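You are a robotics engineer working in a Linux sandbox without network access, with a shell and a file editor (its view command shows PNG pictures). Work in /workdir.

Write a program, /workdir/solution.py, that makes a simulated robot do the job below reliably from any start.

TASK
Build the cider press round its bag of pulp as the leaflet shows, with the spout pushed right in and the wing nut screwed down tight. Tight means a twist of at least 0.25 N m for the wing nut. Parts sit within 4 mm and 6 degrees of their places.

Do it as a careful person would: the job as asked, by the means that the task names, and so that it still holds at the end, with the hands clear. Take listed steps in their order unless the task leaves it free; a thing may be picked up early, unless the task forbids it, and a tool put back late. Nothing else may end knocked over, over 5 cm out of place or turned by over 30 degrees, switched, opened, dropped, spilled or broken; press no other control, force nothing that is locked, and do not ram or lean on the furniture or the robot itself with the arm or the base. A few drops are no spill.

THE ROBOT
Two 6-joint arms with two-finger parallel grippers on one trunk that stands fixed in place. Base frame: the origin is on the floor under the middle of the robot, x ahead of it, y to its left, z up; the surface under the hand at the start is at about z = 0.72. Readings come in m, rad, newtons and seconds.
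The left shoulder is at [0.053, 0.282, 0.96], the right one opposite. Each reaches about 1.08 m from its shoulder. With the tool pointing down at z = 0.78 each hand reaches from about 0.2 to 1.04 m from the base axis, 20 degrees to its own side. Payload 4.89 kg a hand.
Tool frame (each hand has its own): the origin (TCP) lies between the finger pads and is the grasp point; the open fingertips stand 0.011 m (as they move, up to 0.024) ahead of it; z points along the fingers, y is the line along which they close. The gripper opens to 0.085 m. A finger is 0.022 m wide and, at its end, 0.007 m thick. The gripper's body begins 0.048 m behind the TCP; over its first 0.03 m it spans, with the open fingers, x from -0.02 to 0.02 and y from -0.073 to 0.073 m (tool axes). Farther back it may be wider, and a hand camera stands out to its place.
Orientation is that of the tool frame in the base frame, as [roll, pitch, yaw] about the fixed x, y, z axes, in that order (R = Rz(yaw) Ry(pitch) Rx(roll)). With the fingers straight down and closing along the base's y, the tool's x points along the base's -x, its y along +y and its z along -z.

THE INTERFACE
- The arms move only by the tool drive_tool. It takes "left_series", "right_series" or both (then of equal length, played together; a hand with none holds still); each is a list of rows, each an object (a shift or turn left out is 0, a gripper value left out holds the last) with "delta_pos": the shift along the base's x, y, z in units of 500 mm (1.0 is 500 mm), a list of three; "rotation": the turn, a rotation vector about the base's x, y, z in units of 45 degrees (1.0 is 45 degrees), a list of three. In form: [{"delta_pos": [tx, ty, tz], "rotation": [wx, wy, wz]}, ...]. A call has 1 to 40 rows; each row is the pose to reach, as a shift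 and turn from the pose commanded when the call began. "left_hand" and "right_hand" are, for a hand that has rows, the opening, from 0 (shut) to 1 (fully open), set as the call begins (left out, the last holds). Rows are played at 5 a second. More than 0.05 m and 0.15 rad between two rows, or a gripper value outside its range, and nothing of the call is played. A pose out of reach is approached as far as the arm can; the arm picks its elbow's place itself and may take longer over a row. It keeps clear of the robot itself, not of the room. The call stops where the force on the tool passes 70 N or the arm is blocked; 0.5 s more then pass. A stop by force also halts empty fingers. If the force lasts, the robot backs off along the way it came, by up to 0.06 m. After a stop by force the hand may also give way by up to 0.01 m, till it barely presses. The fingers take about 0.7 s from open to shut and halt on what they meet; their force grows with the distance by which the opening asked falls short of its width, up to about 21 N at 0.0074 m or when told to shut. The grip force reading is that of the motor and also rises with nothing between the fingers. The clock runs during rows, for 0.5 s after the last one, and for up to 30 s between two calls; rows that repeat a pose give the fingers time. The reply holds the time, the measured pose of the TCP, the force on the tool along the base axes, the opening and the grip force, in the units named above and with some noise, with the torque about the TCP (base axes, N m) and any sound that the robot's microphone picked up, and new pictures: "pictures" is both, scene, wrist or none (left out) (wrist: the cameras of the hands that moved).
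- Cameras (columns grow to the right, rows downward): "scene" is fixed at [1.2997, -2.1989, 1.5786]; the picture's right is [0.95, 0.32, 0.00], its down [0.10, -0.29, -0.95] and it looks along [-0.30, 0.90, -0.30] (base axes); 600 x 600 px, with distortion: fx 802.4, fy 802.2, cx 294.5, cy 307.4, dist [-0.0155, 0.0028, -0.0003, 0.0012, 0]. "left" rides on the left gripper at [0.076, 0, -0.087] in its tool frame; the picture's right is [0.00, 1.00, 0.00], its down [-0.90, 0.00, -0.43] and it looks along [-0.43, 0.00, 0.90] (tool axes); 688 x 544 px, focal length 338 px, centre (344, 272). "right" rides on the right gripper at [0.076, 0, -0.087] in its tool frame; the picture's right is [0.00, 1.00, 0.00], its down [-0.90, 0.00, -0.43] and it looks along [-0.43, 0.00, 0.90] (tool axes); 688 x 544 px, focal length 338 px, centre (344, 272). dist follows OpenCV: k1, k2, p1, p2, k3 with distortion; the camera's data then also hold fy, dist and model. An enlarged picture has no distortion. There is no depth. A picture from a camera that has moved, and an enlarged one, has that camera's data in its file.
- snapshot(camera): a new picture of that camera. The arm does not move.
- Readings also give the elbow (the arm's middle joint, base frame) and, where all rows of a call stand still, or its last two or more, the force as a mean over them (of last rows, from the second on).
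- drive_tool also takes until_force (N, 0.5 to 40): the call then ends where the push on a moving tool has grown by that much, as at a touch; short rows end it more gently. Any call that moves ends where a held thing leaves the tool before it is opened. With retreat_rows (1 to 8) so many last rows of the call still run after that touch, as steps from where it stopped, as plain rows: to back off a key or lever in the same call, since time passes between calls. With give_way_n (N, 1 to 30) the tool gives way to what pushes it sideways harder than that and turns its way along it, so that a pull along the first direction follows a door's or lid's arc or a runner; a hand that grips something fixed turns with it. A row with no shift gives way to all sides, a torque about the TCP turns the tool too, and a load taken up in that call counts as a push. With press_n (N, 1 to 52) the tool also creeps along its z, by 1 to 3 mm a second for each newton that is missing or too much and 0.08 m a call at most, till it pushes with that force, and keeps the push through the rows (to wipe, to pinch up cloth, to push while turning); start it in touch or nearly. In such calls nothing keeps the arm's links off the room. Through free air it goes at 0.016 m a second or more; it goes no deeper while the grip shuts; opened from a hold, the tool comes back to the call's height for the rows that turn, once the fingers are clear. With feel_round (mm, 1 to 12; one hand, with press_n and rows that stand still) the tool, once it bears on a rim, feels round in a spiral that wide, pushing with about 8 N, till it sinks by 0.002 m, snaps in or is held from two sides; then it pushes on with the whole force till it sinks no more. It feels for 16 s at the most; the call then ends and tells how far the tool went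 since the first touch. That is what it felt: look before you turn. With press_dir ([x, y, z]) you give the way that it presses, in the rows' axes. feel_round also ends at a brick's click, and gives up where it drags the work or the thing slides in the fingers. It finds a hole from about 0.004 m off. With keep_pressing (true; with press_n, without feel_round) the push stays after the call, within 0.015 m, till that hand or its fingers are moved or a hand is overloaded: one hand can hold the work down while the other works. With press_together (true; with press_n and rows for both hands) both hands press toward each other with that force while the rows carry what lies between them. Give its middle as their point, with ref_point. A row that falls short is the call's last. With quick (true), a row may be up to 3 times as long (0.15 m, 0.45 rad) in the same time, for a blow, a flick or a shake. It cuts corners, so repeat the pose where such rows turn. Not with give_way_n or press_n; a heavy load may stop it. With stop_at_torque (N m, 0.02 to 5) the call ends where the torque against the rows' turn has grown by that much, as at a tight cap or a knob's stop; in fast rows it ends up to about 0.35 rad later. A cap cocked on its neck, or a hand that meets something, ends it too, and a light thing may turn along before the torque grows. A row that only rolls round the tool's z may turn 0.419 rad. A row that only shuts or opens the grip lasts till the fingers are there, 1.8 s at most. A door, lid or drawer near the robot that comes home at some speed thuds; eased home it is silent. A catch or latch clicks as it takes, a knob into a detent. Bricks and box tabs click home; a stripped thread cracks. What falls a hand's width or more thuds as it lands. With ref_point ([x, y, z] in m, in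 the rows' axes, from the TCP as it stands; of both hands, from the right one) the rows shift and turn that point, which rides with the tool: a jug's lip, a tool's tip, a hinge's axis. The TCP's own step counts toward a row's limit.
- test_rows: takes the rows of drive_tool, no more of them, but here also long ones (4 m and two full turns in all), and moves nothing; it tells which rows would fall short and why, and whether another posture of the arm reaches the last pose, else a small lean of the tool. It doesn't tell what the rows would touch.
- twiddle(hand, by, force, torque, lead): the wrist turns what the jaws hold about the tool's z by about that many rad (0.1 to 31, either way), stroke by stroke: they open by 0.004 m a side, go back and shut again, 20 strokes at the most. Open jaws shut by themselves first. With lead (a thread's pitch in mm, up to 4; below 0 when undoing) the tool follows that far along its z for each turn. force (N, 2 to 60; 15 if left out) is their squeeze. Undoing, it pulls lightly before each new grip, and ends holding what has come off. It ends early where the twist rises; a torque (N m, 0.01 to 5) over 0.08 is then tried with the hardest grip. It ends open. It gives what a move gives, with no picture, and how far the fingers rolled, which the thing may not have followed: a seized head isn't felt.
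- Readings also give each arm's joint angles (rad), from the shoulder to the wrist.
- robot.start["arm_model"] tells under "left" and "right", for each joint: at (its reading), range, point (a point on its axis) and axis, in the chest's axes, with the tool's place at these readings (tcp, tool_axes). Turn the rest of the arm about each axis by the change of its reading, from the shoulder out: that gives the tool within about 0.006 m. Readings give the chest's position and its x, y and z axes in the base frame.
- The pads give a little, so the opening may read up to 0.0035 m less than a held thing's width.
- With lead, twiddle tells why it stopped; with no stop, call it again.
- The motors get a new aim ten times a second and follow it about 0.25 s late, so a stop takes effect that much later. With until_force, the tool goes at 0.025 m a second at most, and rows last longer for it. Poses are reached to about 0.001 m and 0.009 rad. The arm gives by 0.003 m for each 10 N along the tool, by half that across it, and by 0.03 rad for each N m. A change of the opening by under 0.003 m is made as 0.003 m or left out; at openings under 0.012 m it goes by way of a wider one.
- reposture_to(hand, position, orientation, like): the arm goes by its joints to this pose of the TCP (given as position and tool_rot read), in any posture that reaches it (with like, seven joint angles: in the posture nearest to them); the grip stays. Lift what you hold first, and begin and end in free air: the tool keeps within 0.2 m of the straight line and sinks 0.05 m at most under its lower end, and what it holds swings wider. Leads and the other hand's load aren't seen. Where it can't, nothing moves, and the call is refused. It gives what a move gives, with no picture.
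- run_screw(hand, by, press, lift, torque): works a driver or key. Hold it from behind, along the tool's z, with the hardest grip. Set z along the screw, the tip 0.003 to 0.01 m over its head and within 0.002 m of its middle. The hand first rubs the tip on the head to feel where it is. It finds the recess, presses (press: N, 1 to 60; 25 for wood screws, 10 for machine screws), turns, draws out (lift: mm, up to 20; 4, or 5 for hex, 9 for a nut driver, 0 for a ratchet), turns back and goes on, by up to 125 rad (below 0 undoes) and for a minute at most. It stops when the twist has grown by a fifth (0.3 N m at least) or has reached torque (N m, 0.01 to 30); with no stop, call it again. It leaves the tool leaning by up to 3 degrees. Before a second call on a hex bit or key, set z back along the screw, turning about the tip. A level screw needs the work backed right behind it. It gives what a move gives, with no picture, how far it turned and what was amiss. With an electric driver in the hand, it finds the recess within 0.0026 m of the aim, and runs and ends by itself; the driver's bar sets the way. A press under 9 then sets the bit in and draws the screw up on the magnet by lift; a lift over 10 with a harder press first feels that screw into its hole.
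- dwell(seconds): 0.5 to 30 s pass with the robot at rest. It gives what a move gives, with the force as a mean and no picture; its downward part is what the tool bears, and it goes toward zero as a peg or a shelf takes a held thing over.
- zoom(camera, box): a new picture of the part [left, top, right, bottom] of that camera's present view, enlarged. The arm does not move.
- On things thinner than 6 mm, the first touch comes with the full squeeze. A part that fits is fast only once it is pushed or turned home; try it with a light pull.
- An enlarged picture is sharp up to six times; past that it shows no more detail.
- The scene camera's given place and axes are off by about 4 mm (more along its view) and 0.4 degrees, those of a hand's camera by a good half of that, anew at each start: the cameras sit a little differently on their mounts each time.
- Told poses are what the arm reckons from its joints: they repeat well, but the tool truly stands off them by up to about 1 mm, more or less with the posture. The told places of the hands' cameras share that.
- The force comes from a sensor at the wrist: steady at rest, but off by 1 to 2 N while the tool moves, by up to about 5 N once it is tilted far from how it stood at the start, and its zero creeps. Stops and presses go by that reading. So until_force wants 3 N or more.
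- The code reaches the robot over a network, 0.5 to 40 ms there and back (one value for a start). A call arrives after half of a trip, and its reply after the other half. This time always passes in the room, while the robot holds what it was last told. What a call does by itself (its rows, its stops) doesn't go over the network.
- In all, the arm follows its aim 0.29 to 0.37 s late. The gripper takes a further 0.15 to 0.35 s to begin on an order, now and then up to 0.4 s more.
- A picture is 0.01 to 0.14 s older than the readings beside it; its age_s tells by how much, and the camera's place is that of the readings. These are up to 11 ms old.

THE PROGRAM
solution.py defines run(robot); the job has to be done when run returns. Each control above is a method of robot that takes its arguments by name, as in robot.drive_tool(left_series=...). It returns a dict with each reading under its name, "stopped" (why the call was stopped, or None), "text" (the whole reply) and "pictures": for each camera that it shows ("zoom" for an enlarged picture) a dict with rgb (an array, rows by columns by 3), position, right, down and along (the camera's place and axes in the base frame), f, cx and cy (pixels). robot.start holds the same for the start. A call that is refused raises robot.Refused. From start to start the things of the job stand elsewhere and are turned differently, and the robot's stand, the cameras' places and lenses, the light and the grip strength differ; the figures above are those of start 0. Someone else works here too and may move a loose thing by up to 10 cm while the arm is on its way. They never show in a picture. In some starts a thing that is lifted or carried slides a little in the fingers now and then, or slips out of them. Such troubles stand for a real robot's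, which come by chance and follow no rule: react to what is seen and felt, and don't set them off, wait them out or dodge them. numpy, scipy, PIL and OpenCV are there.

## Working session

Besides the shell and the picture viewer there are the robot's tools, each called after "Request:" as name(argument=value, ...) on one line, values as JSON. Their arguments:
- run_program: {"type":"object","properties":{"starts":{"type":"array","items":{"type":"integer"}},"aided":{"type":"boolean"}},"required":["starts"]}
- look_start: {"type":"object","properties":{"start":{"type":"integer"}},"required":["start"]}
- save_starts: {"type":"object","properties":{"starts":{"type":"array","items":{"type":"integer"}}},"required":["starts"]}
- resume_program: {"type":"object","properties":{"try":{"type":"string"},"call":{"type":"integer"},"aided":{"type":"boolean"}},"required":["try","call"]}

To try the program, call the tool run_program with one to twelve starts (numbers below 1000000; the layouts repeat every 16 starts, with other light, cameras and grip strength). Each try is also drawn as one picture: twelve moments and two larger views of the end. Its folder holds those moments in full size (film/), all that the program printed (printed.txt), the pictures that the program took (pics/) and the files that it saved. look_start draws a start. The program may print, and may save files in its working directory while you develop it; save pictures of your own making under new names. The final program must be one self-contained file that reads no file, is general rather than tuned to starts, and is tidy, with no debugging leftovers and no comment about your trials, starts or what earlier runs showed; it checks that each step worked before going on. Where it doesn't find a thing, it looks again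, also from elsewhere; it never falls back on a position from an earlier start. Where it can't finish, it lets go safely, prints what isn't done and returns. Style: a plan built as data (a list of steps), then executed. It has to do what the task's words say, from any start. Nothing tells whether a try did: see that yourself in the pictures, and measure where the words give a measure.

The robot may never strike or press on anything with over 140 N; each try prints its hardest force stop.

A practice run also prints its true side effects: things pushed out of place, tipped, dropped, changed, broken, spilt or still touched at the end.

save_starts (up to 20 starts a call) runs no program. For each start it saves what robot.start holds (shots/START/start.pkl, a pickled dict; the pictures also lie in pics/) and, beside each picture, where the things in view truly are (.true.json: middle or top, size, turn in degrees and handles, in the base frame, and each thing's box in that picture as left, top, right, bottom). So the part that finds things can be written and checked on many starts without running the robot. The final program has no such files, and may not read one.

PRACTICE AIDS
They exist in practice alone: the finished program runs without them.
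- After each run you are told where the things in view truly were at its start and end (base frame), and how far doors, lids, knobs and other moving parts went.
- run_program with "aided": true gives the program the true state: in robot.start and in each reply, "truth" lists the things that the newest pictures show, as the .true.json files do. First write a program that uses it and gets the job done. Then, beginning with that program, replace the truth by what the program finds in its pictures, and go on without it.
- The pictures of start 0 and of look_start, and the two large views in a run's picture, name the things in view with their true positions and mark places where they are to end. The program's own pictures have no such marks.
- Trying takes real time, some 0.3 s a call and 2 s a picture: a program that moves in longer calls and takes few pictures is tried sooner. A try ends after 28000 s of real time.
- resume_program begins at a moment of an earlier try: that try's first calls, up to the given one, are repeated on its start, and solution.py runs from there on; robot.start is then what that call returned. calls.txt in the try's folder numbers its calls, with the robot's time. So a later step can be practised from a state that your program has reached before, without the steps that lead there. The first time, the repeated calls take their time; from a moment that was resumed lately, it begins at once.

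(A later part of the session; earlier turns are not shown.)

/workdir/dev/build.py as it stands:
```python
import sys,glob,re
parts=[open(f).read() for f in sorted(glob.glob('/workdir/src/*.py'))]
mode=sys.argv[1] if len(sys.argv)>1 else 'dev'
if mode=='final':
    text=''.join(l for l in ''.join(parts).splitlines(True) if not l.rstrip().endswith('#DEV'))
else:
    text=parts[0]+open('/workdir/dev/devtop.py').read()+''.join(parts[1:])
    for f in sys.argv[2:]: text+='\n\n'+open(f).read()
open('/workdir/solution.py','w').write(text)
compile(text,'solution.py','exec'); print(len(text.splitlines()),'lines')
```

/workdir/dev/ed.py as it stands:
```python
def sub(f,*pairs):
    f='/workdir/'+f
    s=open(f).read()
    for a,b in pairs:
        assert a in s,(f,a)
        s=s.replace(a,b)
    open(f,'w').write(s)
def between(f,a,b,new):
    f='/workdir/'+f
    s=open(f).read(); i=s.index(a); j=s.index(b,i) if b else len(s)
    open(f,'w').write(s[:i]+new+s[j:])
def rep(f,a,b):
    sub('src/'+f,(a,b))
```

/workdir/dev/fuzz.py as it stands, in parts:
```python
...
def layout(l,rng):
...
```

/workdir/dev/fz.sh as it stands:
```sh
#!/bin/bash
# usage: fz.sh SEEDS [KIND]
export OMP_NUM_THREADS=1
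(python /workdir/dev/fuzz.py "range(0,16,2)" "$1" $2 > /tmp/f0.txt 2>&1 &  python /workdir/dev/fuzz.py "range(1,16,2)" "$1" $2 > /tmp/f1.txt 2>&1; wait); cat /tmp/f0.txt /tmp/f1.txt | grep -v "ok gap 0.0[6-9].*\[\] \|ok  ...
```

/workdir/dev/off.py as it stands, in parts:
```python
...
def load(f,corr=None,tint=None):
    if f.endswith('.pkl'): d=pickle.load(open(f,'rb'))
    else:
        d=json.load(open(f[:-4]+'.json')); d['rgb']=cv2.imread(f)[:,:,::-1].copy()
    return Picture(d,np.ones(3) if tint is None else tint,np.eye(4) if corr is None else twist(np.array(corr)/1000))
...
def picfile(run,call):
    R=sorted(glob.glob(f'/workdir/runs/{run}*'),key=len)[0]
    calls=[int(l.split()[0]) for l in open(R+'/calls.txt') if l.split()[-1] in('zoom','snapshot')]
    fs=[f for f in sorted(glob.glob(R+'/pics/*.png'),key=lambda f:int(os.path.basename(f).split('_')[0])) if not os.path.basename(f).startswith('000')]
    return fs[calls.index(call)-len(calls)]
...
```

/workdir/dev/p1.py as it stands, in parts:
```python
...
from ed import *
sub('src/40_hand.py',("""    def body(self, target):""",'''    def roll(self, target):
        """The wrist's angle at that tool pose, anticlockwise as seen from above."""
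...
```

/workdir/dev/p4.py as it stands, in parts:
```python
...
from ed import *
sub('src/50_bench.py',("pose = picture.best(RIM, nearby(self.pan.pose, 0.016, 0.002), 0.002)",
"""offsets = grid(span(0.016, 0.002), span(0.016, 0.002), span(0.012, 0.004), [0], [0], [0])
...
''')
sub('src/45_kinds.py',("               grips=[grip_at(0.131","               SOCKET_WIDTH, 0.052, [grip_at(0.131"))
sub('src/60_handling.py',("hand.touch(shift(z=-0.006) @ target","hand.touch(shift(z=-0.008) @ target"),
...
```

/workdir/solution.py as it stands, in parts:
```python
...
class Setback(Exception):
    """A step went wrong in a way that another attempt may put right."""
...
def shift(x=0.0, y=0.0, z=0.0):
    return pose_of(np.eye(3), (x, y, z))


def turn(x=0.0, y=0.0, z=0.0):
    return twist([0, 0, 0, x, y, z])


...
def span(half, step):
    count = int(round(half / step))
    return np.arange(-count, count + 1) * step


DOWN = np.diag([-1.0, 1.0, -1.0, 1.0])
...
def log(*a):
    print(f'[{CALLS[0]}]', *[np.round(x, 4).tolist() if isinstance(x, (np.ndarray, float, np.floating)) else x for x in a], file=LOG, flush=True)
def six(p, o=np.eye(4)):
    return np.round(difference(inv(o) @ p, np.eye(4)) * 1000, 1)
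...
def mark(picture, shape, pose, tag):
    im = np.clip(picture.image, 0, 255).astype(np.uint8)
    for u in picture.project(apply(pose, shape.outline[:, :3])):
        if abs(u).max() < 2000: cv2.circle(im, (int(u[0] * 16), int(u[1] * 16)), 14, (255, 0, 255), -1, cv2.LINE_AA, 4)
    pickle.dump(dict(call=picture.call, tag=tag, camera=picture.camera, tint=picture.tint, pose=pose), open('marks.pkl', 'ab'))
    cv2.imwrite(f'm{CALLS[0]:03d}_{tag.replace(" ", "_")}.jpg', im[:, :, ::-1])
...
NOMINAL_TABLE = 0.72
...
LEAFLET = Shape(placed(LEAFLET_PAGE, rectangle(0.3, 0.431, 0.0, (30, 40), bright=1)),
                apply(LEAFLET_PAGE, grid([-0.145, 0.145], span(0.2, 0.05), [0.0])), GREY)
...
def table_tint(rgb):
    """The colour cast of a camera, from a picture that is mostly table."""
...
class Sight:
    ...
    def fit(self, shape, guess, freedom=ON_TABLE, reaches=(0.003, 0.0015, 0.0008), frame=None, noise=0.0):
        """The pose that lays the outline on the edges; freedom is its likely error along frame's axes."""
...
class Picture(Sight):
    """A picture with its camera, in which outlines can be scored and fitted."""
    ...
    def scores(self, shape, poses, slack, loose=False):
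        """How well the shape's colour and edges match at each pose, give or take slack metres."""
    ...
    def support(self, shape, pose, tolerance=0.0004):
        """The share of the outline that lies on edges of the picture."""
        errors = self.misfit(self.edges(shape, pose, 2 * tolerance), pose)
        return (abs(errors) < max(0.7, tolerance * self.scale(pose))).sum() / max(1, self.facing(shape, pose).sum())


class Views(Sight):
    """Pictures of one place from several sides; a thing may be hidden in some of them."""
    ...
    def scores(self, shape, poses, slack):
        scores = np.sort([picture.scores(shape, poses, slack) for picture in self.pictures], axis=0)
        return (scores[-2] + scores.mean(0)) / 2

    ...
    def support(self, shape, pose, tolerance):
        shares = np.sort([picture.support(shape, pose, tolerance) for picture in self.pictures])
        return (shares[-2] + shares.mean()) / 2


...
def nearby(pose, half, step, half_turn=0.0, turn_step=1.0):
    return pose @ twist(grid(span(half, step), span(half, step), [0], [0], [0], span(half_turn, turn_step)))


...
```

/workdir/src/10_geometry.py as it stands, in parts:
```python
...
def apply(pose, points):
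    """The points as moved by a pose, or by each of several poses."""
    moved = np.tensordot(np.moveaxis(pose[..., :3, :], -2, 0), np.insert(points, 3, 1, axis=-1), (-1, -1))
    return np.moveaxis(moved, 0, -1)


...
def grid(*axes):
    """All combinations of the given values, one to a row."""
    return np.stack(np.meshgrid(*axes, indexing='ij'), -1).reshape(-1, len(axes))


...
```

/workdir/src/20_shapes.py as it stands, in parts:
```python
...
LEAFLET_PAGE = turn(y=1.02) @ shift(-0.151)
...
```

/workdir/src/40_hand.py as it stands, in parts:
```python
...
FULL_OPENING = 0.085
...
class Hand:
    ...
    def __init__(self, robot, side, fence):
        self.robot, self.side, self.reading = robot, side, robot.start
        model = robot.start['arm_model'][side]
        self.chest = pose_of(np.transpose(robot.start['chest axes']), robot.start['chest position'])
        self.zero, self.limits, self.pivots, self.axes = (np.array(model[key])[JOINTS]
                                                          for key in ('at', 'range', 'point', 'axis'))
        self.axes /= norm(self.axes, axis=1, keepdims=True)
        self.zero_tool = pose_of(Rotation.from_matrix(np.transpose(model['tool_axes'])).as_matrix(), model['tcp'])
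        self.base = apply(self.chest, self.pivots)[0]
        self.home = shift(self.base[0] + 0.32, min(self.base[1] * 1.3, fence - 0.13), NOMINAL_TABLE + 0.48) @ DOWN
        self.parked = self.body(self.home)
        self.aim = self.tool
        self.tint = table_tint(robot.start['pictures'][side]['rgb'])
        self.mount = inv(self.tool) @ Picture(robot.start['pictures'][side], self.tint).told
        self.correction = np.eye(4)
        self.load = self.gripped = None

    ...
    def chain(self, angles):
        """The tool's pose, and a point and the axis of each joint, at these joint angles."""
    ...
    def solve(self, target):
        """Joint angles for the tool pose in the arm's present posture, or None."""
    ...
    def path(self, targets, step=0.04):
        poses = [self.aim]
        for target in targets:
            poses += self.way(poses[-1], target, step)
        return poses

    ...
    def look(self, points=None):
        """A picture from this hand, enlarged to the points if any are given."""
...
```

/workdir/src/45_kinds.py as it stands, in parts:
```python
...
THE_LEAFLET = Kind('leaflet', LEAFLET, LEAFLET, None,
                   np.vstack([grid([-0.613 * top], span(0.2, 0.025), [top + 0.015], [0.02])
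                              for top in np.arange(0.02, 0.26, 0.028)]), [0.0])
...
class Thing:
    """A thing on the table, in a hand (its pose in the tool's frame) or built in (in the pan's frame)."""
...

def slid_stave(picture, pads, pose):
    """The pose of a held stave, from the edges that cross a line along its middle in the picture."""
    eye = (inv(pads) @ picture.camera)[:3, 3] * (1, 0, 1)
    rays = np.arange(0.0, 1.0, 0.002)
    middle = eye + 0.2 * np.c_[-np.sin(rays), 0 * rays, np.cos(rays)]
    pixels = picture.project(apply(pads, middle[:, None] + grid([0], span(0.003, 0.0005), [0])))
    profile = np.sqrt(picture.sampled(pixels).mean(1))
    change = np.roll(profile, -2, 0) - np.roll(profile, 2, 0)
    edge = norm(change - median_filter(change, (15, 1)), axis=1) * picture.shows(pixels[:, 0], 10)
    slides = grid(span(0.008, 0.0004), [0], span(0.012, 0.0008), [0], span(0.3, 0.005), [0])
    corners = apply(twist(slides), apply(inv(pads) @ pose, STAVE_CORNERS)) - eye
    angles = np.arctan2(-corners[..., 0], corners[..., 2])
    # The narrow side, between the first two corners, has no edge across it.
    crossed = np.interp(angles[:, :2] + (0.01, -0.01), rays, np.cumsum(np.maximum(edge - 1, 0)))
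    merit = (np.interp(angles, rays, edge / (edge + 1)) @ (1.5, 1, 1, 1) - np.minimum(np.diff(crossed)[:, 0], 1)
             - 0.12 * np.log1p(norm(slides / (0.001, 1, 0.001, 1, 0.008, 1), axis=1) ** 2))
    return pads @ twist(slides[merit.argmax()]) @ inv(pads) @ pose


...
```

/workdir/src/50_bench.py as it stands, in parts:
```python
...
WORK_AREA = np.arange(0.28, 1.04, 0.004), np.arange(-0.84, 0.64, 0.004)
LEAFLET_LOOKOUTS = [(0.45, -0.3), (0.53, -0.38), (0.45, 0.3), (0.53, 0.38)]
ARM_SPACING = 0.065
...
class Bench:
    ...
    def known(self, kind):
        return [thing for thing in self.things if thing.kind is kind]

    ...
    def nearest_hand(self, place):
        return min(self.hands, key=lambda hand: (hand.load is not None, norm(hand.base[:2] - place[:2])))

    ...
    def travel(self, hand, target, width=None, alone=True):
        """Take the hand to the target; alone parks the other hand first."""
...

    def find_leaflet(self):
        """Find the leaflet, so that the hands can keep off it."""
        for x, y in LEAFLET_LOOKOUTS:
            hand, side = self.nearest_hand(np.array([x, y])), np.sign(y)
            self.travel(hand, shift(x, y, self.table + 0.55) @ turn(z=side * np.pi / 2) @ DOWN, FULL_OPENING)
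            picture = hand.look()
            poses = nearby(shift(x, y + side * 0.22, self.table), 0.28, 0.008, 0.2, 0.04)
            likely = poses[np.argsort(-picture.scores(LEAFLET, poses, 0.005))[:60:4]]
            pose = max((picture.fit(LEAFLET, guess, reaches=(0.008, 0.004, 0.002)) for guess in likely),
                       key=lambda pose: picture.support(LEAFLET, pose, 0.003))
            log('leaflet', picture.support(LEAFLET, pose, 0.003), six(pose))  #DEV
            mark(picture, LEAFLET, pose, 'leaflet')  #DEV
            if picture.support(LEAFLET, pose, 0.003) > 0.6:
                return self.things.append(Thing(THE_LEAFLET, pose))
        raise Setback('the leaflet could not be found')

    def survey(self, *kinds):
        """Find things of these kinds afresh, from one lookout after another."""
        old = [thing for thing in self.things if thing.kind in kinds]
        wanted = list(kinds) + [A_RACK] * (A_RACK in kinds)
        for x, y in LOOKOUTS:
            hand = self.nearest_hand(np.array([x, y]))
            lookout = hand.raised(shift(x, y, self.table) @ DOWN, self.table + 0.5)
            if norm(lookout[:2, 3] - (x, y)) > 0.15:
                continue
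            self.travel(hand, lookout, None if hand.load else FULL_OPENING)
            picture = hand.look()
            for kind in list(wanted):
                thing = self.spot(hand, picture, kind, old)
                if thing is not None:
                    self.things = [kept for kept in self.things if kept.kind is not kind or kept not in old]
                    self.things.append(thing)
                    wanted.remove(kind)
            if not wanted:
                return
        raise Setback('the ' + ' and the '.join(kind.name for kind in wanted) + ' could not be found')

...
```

View /workdir/pics/m1.png

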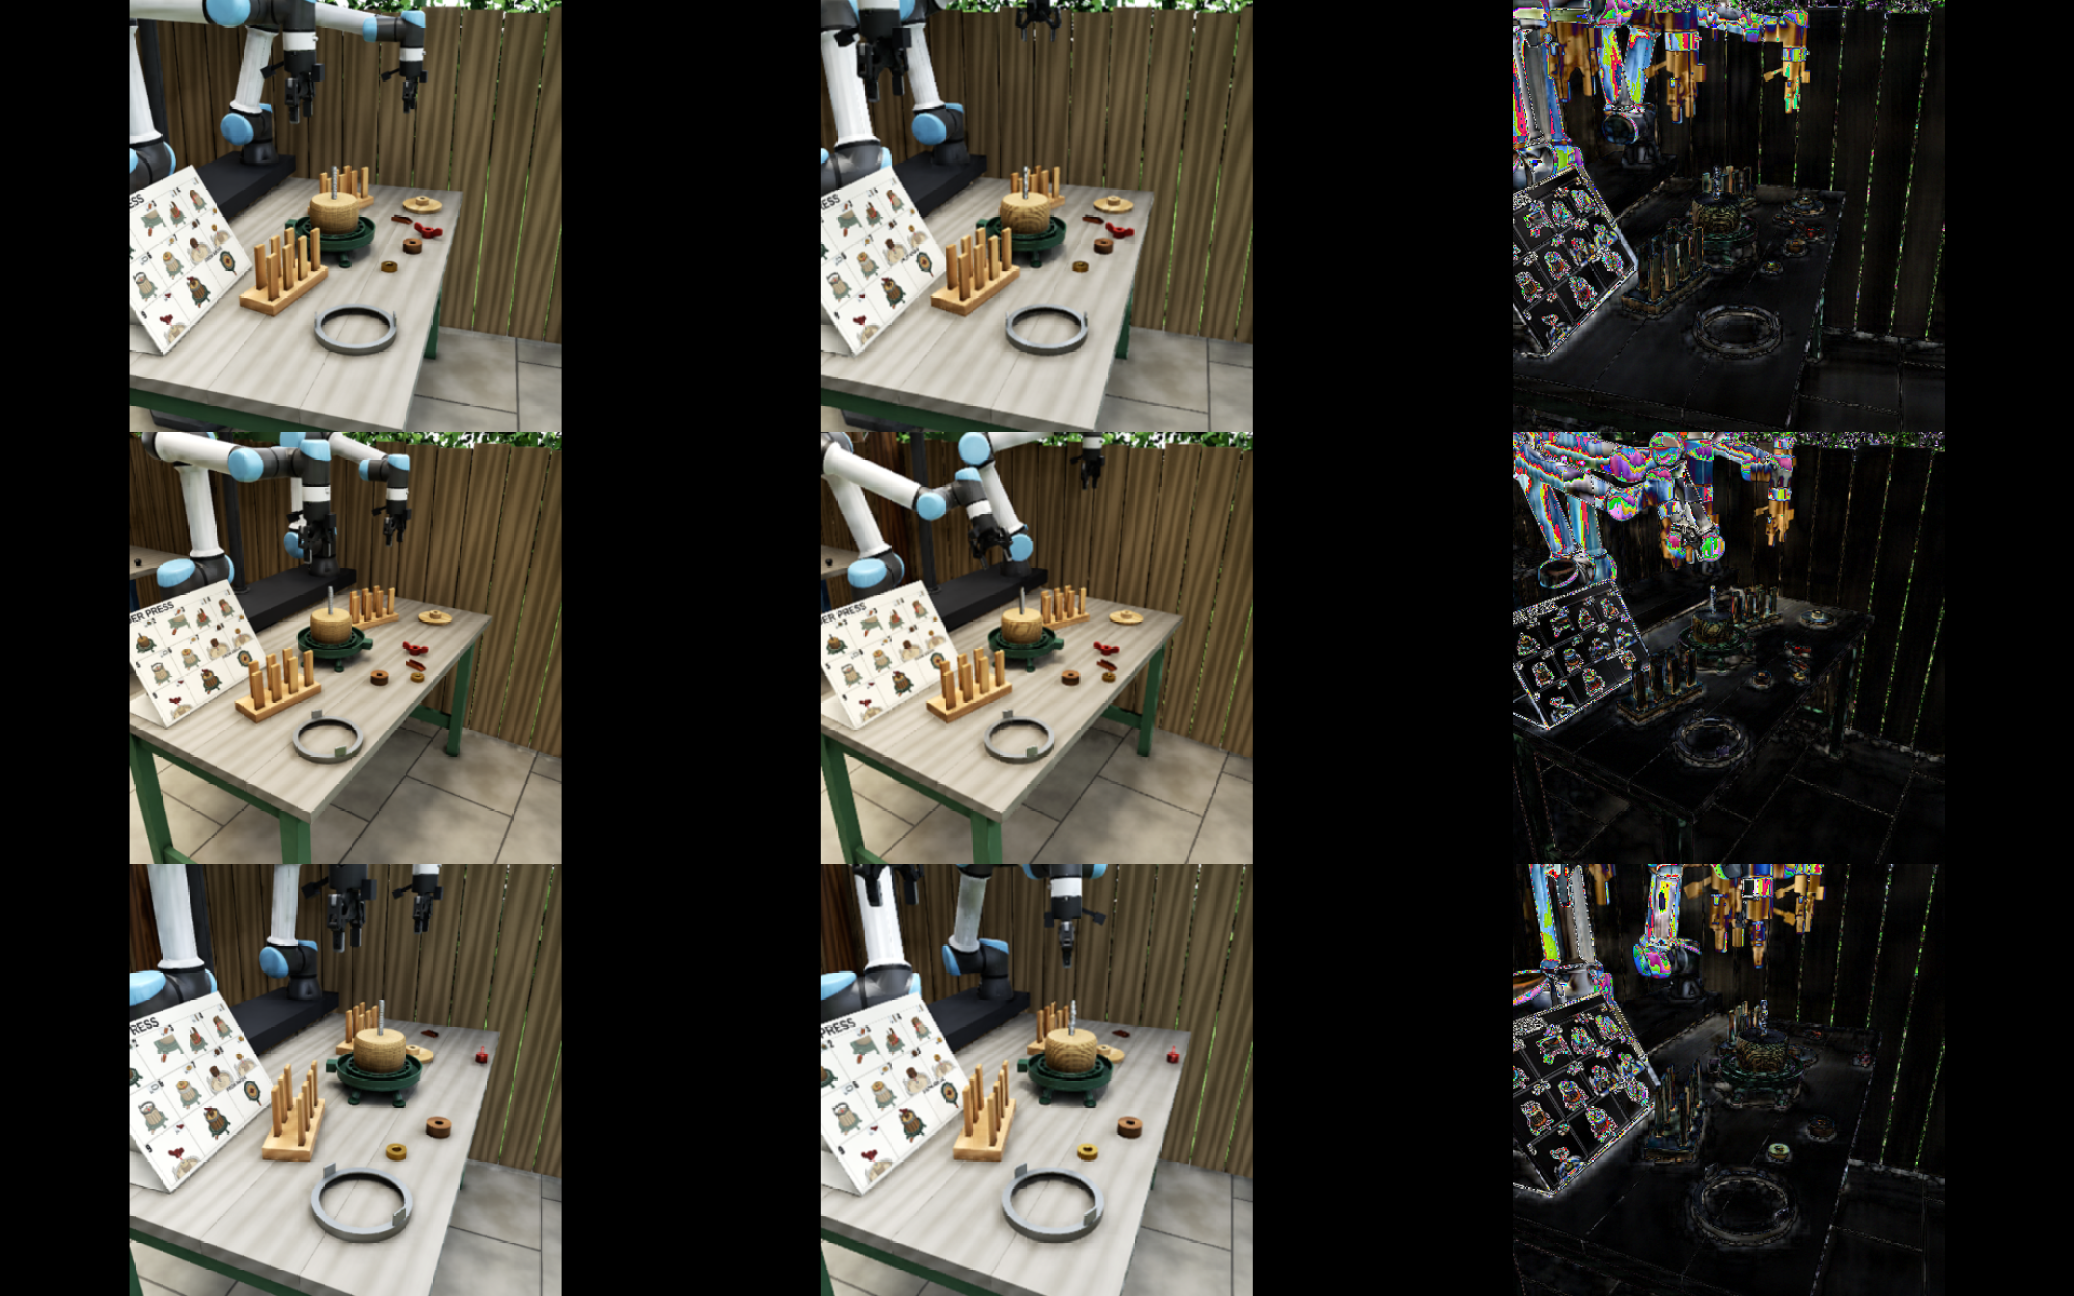

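```bash
cd /workdir && python - <<'E'
import sys; sys.path.insert(0,'dev')
from ed import *
rep('40_hand.py', '''        self.home = shift(self.base[0] + 0.32, min(self.base[1] * 1.3, fence - 0.13), NOMINAL_TABLE + 0.48) @ DOWN
''', '''        # Parked nearer or further aside, the arm would swing its shoulder out over the table.
        self.home = shift(self.base[0] + 0.5, min(self.base[1] * 1.24, fence - 0.13), NOMINAL_TABLE + 0.48) @ DOWN
''')
rep('50_bench.py', "LEAFLET_LOOKOUTS = [(0.45, -0.3), (0.53, -0.38), (0.45, 0.3), (0.53, 0.38)]", "LEAFLET_LOOKOUTS = [(0.45, 0.3), (0.53, 0.38)]")
between('src/50_bench.py', '    def find_leaflet(self):', '    def survey(self', '''    def find_leaflet(self):
        """Find the leaflet, on the right or on the left, so that the hands can keep off it."""
        for side in (-1, 1):
            hand, pictures = self.nearest_hand(np.array([0, side])), []
            for x, y in LEAFLET_LOOKOUTS:
                lookout = shift(x, side * y, self.table + 0.55) @ turn(z=side * np.pi / 2) @ DOWN
                self.travel(hand, lookout, FULL_OPENING)
                pictures.append(hand.look())
            views = Views(pictures)
            pose = leaflet_in(views, shift(0.5, side * 0.55, self.table))
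            log('leaflet', views.support(LEAFLET, pose, 0.003), six(pose))  #DEV
            mark(pictures[-1], LEAFLET, pose, 'leaflet')  #DEV
            if views.support(LEAFLET, pose, 0.003) > 0.45:
                return self.things.append(Thing(THE_LEAFLET, pose))
        raise Setback('the leaflet could not be found')

''')
rep('45_kinds.py', '''def slid_stave(''', '''def leaflet_in(views, region):
    """The likeliest pose of the leaflet round that pose; its long edges show best, so its ends are sought last."""
    def likeliest(poses):
        return max(poses, key=lambda pose: views.support(LEAFLET, pose, 0.003))

    poses = nearby(region, 0.28, 0.008, 0.2, 0.04)
    pose = likeliest(views.fit(LEAFLET, guess, reaches=(0.008, 0.004, 0.002))
                     for guess in poses[np.argsort(-views.scores(LEAFLET, poses, 0.005))[:60:4]])
    return views.fit(LEAFLET, likeliest(pose @ shift(y=along) for along in span(0.12, 0.003)), reaches=(0.004, 0.002))


def slid_stave(''')
E
python dev/build.py dev >/dev/null; cat > dev/lf2.py <<'E'
import sys,glob,json,os,time,re; os.chdir('/tmp'); sys.path.insert(0,'/workdir')
from solution import *
def pic(R,n,side='right'):
    d=json.load(open(f'{R}/pics/{n:03d}_{side}.json')); d['rgb']=cv2.imread(f'{R}/pics/{n:03d}_{side}.png')[:,:,::-1].copy()
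    return Picture(d,table_tint(cv2.imread(f'{R}/pics/000_{side}.png')[:,:,::-1]))
R='/workdir/runs/040_start67'
if sys.argv[1]=='0':
  for a,b,s in ((3,5,'right'),(15,17,'right'),(8,10,'left')):
    v=Views([pic(R,a,s),pic(R,b,s)]); t=time.time(); p=leaflet_in(v,shift(0.5,-0.55 if s=='right' else .55,0.72)); print(a,b,round(v.support(LEAFLET,p,0.003),2),six(p)[[0,1,5]],round(time.time()-t))
for R in sorted(sum([glob.glob(f'/workdir/runs/{p}*') for p in ('025','029','036','040','022')],[]))[int(sys.argv[1])::2]:
    p=pic(R,3); v=Views([p,p]); q=leaflet_in(v,shift(0.5,-0.55,0.72)); l=[x for x in open(R+'/log.txt') if '] leaflet' in x][0]
    old=[float(x) for x in re.findall(r'-?[\d.]+',l)]
    print(R[-11:],round(v.support(LEAFLET,q,0.003),2),old[1],np.round(six(q)[[0,1,5]]-np.array(old)[[2,3,7]]))
E
(OMP_NUM_THREADS=1 python dev/lf2.py 0 > /tmp/a0.txt 2>&1 & OMP_NUM_THREADS=1 python dev/lf2.py 1 > /tmp/a1.txt 2>&1; wait); cat /tmp/a0.txt /tmp/a1.txt | cut -c1-120
```

```text
Traceback (most recent call last):
  File "/workdir/dev/lf2.py", line 9, in <module>
    v=Views([pic(R,a,s),pic(R,b,s)]); t=time.time(); p=leaflet_in(v,shift(0.5,-0.55 if s=='right' else .55,0.72)); print
             ~~~^^^^^^^
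  File "/workdir/dev/lf2.py", line 4, in pic
    d=json.load(open(f'{R}/pics/{n:03d}_{side}.json')); d['rgb']=cv2.imread(f'{R}/pics/{n:03d}_{side}.png')[:,:,::-1].co
                ~~~~^^^^^^^^^^^^^^^^^^^^^^^^^^^^^^^^^
FileNotFoundError: [Errno 2] No such file or directory: '/workdir/runs/040_start67/pics/003_right.json'
Traceback (most recent call last):
  File "/workdir/dev/lf2.py", line 11, in <module>
    p=pic(R,3); v=Views([p,p]); q=leaflet_in(v,shift(0.5,-0.55,0.72)); l=[x for x in open(R+'/log.txt') if '] leaflet' i
  File "/workdir/dev/lf2.py", line 4, in pic
    d=json.load(open(f'{R}/pics/{n:03d}_{side}.json')); d['rgb']=cv2.imread(f'{R}/pics/{n:03d}_{side}.png')[:,:,::-1].co
                ~~~~^^^^^^^^^^^^^^^^^^^^^^^^^^^^^^^^^
FileNotFoundError: [Errno 2] No such file or directory: '/workdir/runs/022_start22/pics/003_right.json'
```

```bash
cd /workdir && ls runs/040_start67/pics | head -24 | tr '\n' ' '; ls runs/040_start67/pics | wc -l; cat dev/off.py | head -30
```

```text
000_left.json 000_left.png 000_right.json 000_right.png 000_scene.json 000_scene.png 004_right.json 004_right.png 006_right.json 006_right.png 010_left.json 010_left.png 013_left.json 013_left.png 019_right.json 019_right.png 022_right.json 022_right.png 026_left.json 026_left.png 028_left.json 028_left.png 035_right.json 035_right.png 272
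import pickle,glob,time,os,json,sys
CALLS=[0]
exec(''.join(open(f).read() for f in sorted(glob.glob('/workdir/src/[1-4]*.py'))))
np.set_printoptions(suppress=True,precision=3,linewidth=200)
def six(p, o=np.eye(4)):
    return np.round(difference(inv(o) @ p, np.eye(4)) * 1000, 1)
def load(f,corr=None,tint=None):
    if f.endswith('.pkl'): d=pickle.load(open(f,'rb'))
    else:
        d=json.load(open(f[:-4]+'.json')); d['rgb']=cv2.imread(f)[:,:,::-1].copy()
    return Picture(d,np.ones(3) if tint is None else tint,np.eye(4) if corr is None else twist(np.array(corr)/1000))
def drawn(picture,shape,pose):
    im=np.clip(picture.image,0,255).astype(np.uint8)
    for u in picture.project(apply(pose,shape.outline[:,:3])):
        if abs(u).max()<2000: cv2.circle(im,(int(u[0]*16),int(u[1]*16)),16,(255,0,255),-1,cv2.LINE_AA,4)
    return im
def save(ims,n,sc=0.6,fn='/workdir/pics/m1.png'):
    ims=list(ims)
    while len(ims)%n: ims.append(ims[0]*0)
    W=np.vstack([np.hstack(ims[i:i+n]) for i in range(0,len(ims),n)])
    cv2.imwrite(fn,cv2.resize(W,None,fx=sc,fy=sc,interpolation=cv2.INTER_AREA)[:,:,::-1])
def picfile(run,call):
    R=sorted(glob.glob(f'/workdir/runs/{run}*'),key=len)[0]
    calls=[int(l.split()[0]) for l in open(R+'/calls.txt') if l.split()[-1] in('zoom','snapshot')]
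    fs=[f for f in sorted(glob.glob(R+'/pics/*.png'),key=lambda f:int(os.path.basename(f).split('_')[0])) if not os.path.basename(f).startswith('000')]
    return fs[calls.index(call)-len(calls)]
def marks(run):
    R=sorted(glob.glob(f'/workdir/runs/{run}*'),key=len)[0]; f=open(R+'/marks.pkl','rb'); out=[]
    while True:
        try: out.append(pickle.load(f))
```

```bash
cd /workdir && cat > dev/lf2.py <<'E'
import re
exec(open('/workdir/dev/off.py').read())
def pic(R,n,side='right'):
    return load(picfile(os.path.basename(R),n),tint=table_tint(cv2.imread(f'{R}/pics/000_{side}.png')[:,:,::-1]))
R='/workdir/runs/040_start67'
if sys.argv[1]=='0':
  for a,b,s in ((3,5,'right'),(15,17,'right'),(8,10,'left')):
    v=Views([pic(R,a,s),pic(R,b,s)]); t=time.time(); p=leaflet_in(v,shift(0.5,-0.55 if s=='right' else .55,0.72)); print(a,b,round(v.support(LEAFLET,p,0.003),2),six(p)[[0,1,5]],round(time.time()-t))
for R in sorted(sum([glob.glob(f'/workdir/runs/{p}*') for p in ('025','029','036','040','022')],[]))[int(sys.argv[1])::2]:
    p=pic(R,3); v=Views([p,p]); q=leaflet_in(v,shift(0.5,-0.55,0.72)); l=[x for x in open(R+'/log.txt') if '] leaflet' in x][0]
    old=[float(x) for x in re.findall(r'-?[\d.]+',l)]
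    print(R[-11:],round(v.support(LEAFLET,q,0.003),2),old[1],np.round(six(q)[[0,1,5]]-np.array(old)[[2,3,7]]))
E
(OMP_NUM_THREADS=1 python dev/lf2.py 0 > /tmp/a0.txt 2>&1 & OMP_NUM_THREADS=1 python dev/lf2.py 1 > /tmp/a1.txt 2>&1; wait); cat /tmp/a0.txt /tmp/a1.txt | cut -c1-120
```

```text
3 5 0.57 [ 370.2 -533.7   13.5] 2
15 17 0.52 [ 381.1 -537.   -22. ] 2
8 10 0.32 [670.  337.1  -0.9] 1
022_start21 0.82 0.8214 [0. 0. 0.]
022_start24 0.7 0.55 [  0. -26.   0.]
022_start29 0.96 0.9571 [ 0.  0. -0.]
022_start31 0.98 0.9786 [ 0. -0.  0.]
025_start24 0.74 0.7357 [0. 0. 0.]
025_start51 0.76 0.7571 [0. 0. 0.]
029_start45 0.91 0.9214 [0. 0. 0.]
029_start58 0.91 0.9143 [0. 0. 0.]
036_start61 0.89 0.8857 [0. 0. 0.]
036_start63 0.91 0.9143 [0. 0. 0.]
040_start65 0.81 0.8143 [ 0. -0.  0.]
040_start67 0.62 0.4643 [  1. -56.  -0.]
040_start69 0.83 0.8286 [0. 0. 0.]
022_start22 0.82 0.8214 [0. 0. 0.]
022_start28 0.82 0.8214 [0. 0. 0.]
022_start30 0.92 0.9214 [0. 0. 0.]
025_start23 0.74 0.7429 [ 0. -0. -0.]
025_start45 0.93 0.9357 [ 0.  0. -0.]
029_start41 0.86 0.8643 [0. 0. 0.]
029_start52 0.75 0.75 [ 0.  0. -0.]
036_start60 0.84 0.8357 [ 0.  0. -0.]
036_start62 0.72 0.7357 [0. 0. 1.]
040_start64 0.68 0.6643 [-0. -2. -0.]
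040_start66 0.9 0.7786 [ 0. -4. -2.]
040_start68 0.7 0.7071 [0. 0. 1.]
```

```bash
cd /workdir && cat dev/fuzz.py; cat dev/offjob.py | head -70
```

```text
# kinematic dry run of the plan on the layouts, with random moves of one thing
import sys; sys.path.insert(0,'/workdir/dev')
import offjob as J
from offjob import *
POS=pickle.load(open('/workdir/dev/pos.pkl','rb'))
NOTES=[]; LEAF=pickle.load(open('/workdir/dev/leaf.pkl','rb'))
J.log=lambda *a: NOTES.append(a) if str(a[0]).startswith(('NOTE','SETBACK')) else None
J.mark=J.trace=lambda *a:None
class FP:
    def support(s,*a): return 1.0
    def best(s,shape,poses,slack): return poses[len(poses)//2]
    def fit(s,shape,guess,*a,**k): return guess
J.settled=lambda p,k,g,d,find_turn=False:g
J.in_fingers=lambda p,k,t,g:t@g
def play(self,poses,width=None,**o):
    job=self.job; oth=job.other(self); r=dict(self.reading)
    B=oth.body(oth.aim)
    for p in poses[::3]+poses[-1:]:
        if self.solve(p) is None: NOTES.append(('UNREACH',self.side,p[:3,3].round(3).tolist())); break
        job.gap=min(job.gap,job.apart(self.body(p),B))
    self.aim=poses[-1]; r[self.side+'_position']=self.aim[:3,3]; r[self.side+'_tool_rot']=Rotation.from_matrix(self.aim[:3,:3]).as_euler('xyz')
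    if width is not None: r[self.side+'_width']=max(width,0.0)
    if self.load is not None: r[self.side+'_width']=self.load.kind.width
    r['stopped']=None; self.reading=r
Hand.play=play; Hand.look=lambda s,p=None:FP(); Hand.holds=lambda s:True
def lower(self,hand,seat,mouth): hand.move(seat@inv(hand.load.pose)); return 0.0
Handler.lower=lower
def push(self,hand,force):
    self.pan.pose=self.pan.pose@shift(-0.005); hand.move(self.pan.pose@SPOUT_SEAT@inv(hand.load.pose)); self.let_go(hand)
Job.spout_in_socket=lambda s,h:SPOUT_SEAT
Job.push_spout=push
def stroke(self,hand):
    hand.move(shift(z=-0.006)@hand.aim@hand.load.pose@turn(z=-(hand.roll(hand.aim)+np.pi/2))@inv(hand.load.pose)); return (hand.aim@hand.load.pose)[2,3]-self.table<0.226
Job.stroke=stroke
_b=Job.brace_pan
def brace(s,p,g):
    c=s.backstop(p,s.spout_tools(inv(p.load.pose))); a=wrapped(np.arctan2(*(inv(s.pan.pose)@c.pose@shift(z=fingertip(0)))[1::-1,3])-np.pi)
    if abs(a)>0.1 or c.rating<0.5: NOTES.append(('brace',round(float(a),1),round(float(c.rating),2)))
    return _b(s,p,g)
Job.brace_pan=brace
Bench.survey=lambda s,*k:None; Bench.count_staves=lambda s:None
Bench.in_sight=lambda s,p,shape:shape
_p=Rescuer.pass_on
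def pass_on(s,t,su): NOTES.append(('relay',t.kind.name)); return _p(s,t,su)
Rescuer.pass_on=pass_on
def layout(l,rng):
    st=pickle.load(open(f'/workdir/shots/{l}/start.pkl','rb')); l%=16
    job=Job(types.SimpleNamespace(start=st,Refused=KeyError)); job.gap=9
    for h in job.hands: h.job=job
    T={}
    for f in glob.glob(f'/workdir/shots/{l}/pics/*.true.json'):
        d=json.load(open(f)); d=d if isinstance(d,list) else d.get('things',d)
        for t in d: T[(t['name'],tuple(t['centre']))]=t
    Z=lambda p,a:shift(p[0],p[1],0.72)@turn(z=a)
    st=[t for t in T.values() if 'stave' in t['name']]
    for t in T.values():
        a=np.radians(t['yaw'])
        if 'pan' in t['name']: job.things.append(Thing(THE_PAN,Z(t['centre'],a-np.pi/2)@shift(-0.0128)))
        if 'hoop' in t['name']: job.things.append(Thing(THE_HOOP,Z(t['centre'],a)))
        if 'stave' in t['name']: job.things.append(Thing(A_STAVE,Z(t['centre'],a)@shift(z=0.006)))
    S=job.known(A_STAVE); my=np.mean([s.pose[1,3] for s in S])
    for g in ([s for s in S if s.pose[1,3]<my],[s for s in S if s.pose[1,3]>my]):
        p=Z(np.mean([s.pose[:3,3] for s in g],0),heading(g[0].pose)); x=np.array([(inv(p)@s.pose)[0,3] for s in g])
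        job.things.append(Thing(A_RACK,p@shift((x.min()+x.max())/2)))
    for n,k in (('plate',THE_PLATE),('block',THE_BLOCK),('washer',THE_WASHER),('nut',THE_NUT),('spout',THE_SPOUT)):
        p=POS[(n,l)]; a=heading(p)
        if n=='nut': a=rng.uniform(0,6.28)
        if n=='spout': a+=np.pi*rng.integers(2)
        if (n,l)==('washer',6): p=shift(0.76,-0.25)
        job.things.append(Thing(k,Z(p[:3,3],a)))
    p=LEAF[l]; job.things.append(Thing(THE_LEAFLET,Z(p[:3,3]-(0,0.02,0),0.0) if l not in (2,10) else Z((0.415,-0.447),0)))
    job.ground=cv2.convexHull(np.float32([t.pose[:2,3] for t in job.things]+list(apply(job.known(THE_LEAFLET)[0].pose,grid([0.03],[-0.2,0.2],[0.0]))[:,:2])))
    return job
def disturb(job,rng,kind):
    t=job.known(kind)[0]; old=t.pose
    for _ in range(200):
        a=rng.uniform(0,6.28); d=rng.uniform(0.05,0.1); t.pose=shift(d*np.cos(a),d*np.sin(a))@old
        b=moved_balls(t.pose,kind.columns)
        if job.gaps(b[:,:3]*(1,1,0),b[:,3:],[t]).min()>0.002 and t.pose[0,3]+kind.radius<POS_EDGE(job): return (t.pose-old)[:2,3].round(3).tolist()
    t.pose=old
POS_EDGE=lambda job:job.ground[:,0,0].max()+0.07
def dry(l,seed=0,kind=None,only=None):
    rng=np.random.default_rng(seed*100+l); job=layout(l,rng); NOTES.clear(); t=time.time()
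    mv=kind and disturb(job,rng,kind); res='ok'
    for s in PLAN[5:only]:
        try: s.action(job,*s.arguments)
        except Setback as e: res=f'FAIL {s.aim}: {e}'; break
    print(l,seed,kind and kind.name,mv,res,'gap %.3f'%job.gap,[[x.tolist() if hasattr(x,'tolist') else x for x in n] for n in NOTES],'%.0fs'%(time.time()-t),flush=True)
    return job
if __name__=='__main__':
    for l in eval(sys.argv[1]):
        for seed in eval(sys.argv[2]): dry(l,seed,*eval('['+sys.argv[3]+']') if len(sys.argv)>3 else ())
import pickle,glob,time,os,json,sys,types
import numpy as np
CALLS=[0]; CANDS=[]
_src=sorted(glob.glob('/workdir/src/*.py'))
exec(''.join(open(f).read() for f in _src))
exec(open('/workdir/dev/r2.py').read().split('def begin')[0])
np.set_printoptions(suppress=True,precision=3,linewidth=200)
def six(p, o=np.eye(4)): return np.round(difference(inv(o) @ p, np.eye(4)) * 1000, 1)
def log(*a): print(*[np.round(x, 3).tolist() if isinstance(x, (np.ndarray, float, np.floating)) else x for x in a])
def job_at(run,index):
    r=types.SimpleNamespace(start=pickle.load(open('/workdir/dev/starts/%s.pkl'%run.split('start')[1],'rb')))
    return load_state(r,run,index)
def P(p,r): return pose_of(Rotation.from_euler('xyz',r).as_matrix(),p)
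```

```bash
cd /workdir && python - <<'E'
import sys; sys.path.insert(0,'dev')
from ed import *
sub('dev/fuzz.py',("    p=LEAF[l]; job.things.append(Thing(THE_LEAFLET,Z(p[:3,3]-(0,0.02,0),0.0) if l not in (2,10) else Z((0.415,-0.447),0)))",
"    p=np.array(LEAVES[l])/1000; job.things.append(Thing(THE_LEAFLET,Z(p,p[2]))); job.sh=(9,)"),
("J.mark=J.trace","""LEAVES=[(393,-453,-71),(373.6,-563,7),(434,-463,50),(366,-530,12),(366,-562,26),(357,-579,-2),(363,-559,-9),(371,-530,57),(409,-528,2),(381,-562,-7),(415,-447,93),(417,-423,31),(432,-515,-9),(477,-585,30),(433,-530,-2),(524,-578,-70)]
def shoulder(job,hand,p):
    q=hand.solve(p); _,piv,ax=hand.chain(q); pts=apply(job.known(THE_LEAFLET)[0].pose@LEAFLET_PAGE,grid([-0.15,-0.12],span(0.215,0.005),[0.0]))-piv[1]
    al=pts@ax[1]; rad=norm(pts-al[:,None]*ax[1],axis=1)-0.06; al=abs(al)-0.062
    return float(np.where((al>0)&(rad>0),np.hypot(al,rad),np.maximum(al,rad)).min()),round(float(q[0]),2),p[:3,3].round(2).tolist()
J.mark=J.trace"""),
("        job.gap=min(","        if self.side=='right': job.sh=min(job.sh,shoulder(job,self,p))\n        job.gap=min("),
("'gap %.3f'%job.gap,","'gap %.3f'%job.gap,'sh %.3f %s %s'%job.sh,"))
E
sed -i 's/ | grep -v "ok gap.*\\\] " | cut/ | cut/' dev/fz.sh; tail -1 dev/fz.sh | cut -c1-400; python - <<'E'
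import sys; sys.path.insert(0,'/workdir/dev')
from fuzz import *
job=layout(3,np.random.default_rng(0)); job.known(THE_LEAFLET)[0].pose=shift(0.370,-0.5335,0.72)@turn(z=0.014); R=job.hands[1]
for p in ((0.4496,-0.4696,1.2316),(0.4027,-0.5203,1.2109),(0.38,-0.5461,1.2),R.home[:3,3]): print(shoulder(job,R,shift(*p)@DOWN))
E
bash dev/fz.sh "[0]" | sort -n | cut -c1-170
```

```text
(python /workdir/dev/fuzz.py "range(0,16,2)" "$1" $2 > /tmp/f0.txt 2>&1 &  python /workdir/dev/fuzz.py "range(1,16,2)" "$1" $2 > /tmp/f1.txt 2>&1; wait); cat /tmp/f0.txt /tmp/f1.txt | cut -c1-200;  cat /tmp/f0.txt /tmp/f1.txt | wc -l
(0.028934309594916996, -0.47, [0.45, -0.47, 1.23])
(-0.0021596461967610878, -0.67, [0.4, -0.52, 1.21])
(-0.019462758587048892, -0.78, [0.38, -0.55, 1.2])
(0.03049560066722322, -0.46, [0.56, -0.52, 1.2])
0 0 None None ok gap 0.066 sh 0.046 -0.46 [0.56, -0.52, 1.2] [] 9s
1 0 None None ok gap 0.070 sh 0.036 -0.55 [0.49, -0.53, 0.93] [] 7s
2 0 None None ok gap 0.111 sh 0.064 -0.46 [0.56, -0.52, 1.2] [['NOTE room', 1.0158884331802807, 'left', [0.0, 0.0, 0.0, 0.0, 0.0, 150.0]]] 14s
3 0 None None ok gap 0.089 sh 0.022 -0.49 [0.51, -0.5, 1.03] [] 12s
4 0 None None ok gap 0.069 sh 0.019 -0.61 [0.54, -0.59, 1.14] [] 13s
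5 0 None None ok gap 0.089 sh 0.027 -0.59 [0.49, -0.55, 0.93] [['relay', 'spout']] 16s
6 0 None None ok gap 0.072 sh 0.038 -0.46 [0.56, -0.52, 1.2] [] 8s
7 0 None None ok gap 0.075 sh 0.014 -0.54 [0.48, -0.52, 1.14] [['relay', 'spout']] 21s
8 0 None None ok gap 0.070 sh 0.064 -0.47 [0.52, -0.5, 0.86] [] 10s
9 0 None None ok gap 0.105 sh 0.037 -0.59 [0.5, -0.55, 0.96] [] 10s
10 0 None None ok gap 0.071 sh 0.038 -0.46 [0.56, -0.52, 1.2] [] 10s
11 0 None None ok gap 0.083 sh 0.052 -0.46 [0.56, -0.52, 1.2] [] 9s
12 0 None None ok gap 0.085 sh 0.080 -0.46 [0.56, -0.52, 1.2] [] 8s
13 0 None None ok gap 0.071 sh 0.136 -0.53 [0.57, -0.56, 1.0] [] 10s
14 0 None None ok gap 0.099 sh 0.086 -0.46 [0.56, -0.52, 1.2] [] 9s
15 0 None None ok gap 0.083 sh 0.198 -0.46 [0.56, -0.52, 1.2] [['NOTE room', 0.9676958797651597, 'right', [0.0, 0.0, 0.0, 0.0, 0.0, -150.0]], ['relay', 'wing nut']] 13s
16
```

```bash
cd /workdir && for k in THE_PAN THE_HOOP THE_SPOUT; do bash dev/fz.sh "[1]" $k | sort -n | grep -v " ok gap 0.\(0[5-9]\|1\).* sh 0.\(0[1-9]\|[1-9]\)" | cut -c1-190; done
```

```text
16
7 1 hoop [-0.087, -0.001] ok gap 0.075 sh 0.003 -0.61 [0.54, -0.6, 0.99] [['relay', 'spout']] 20s
16
16
```

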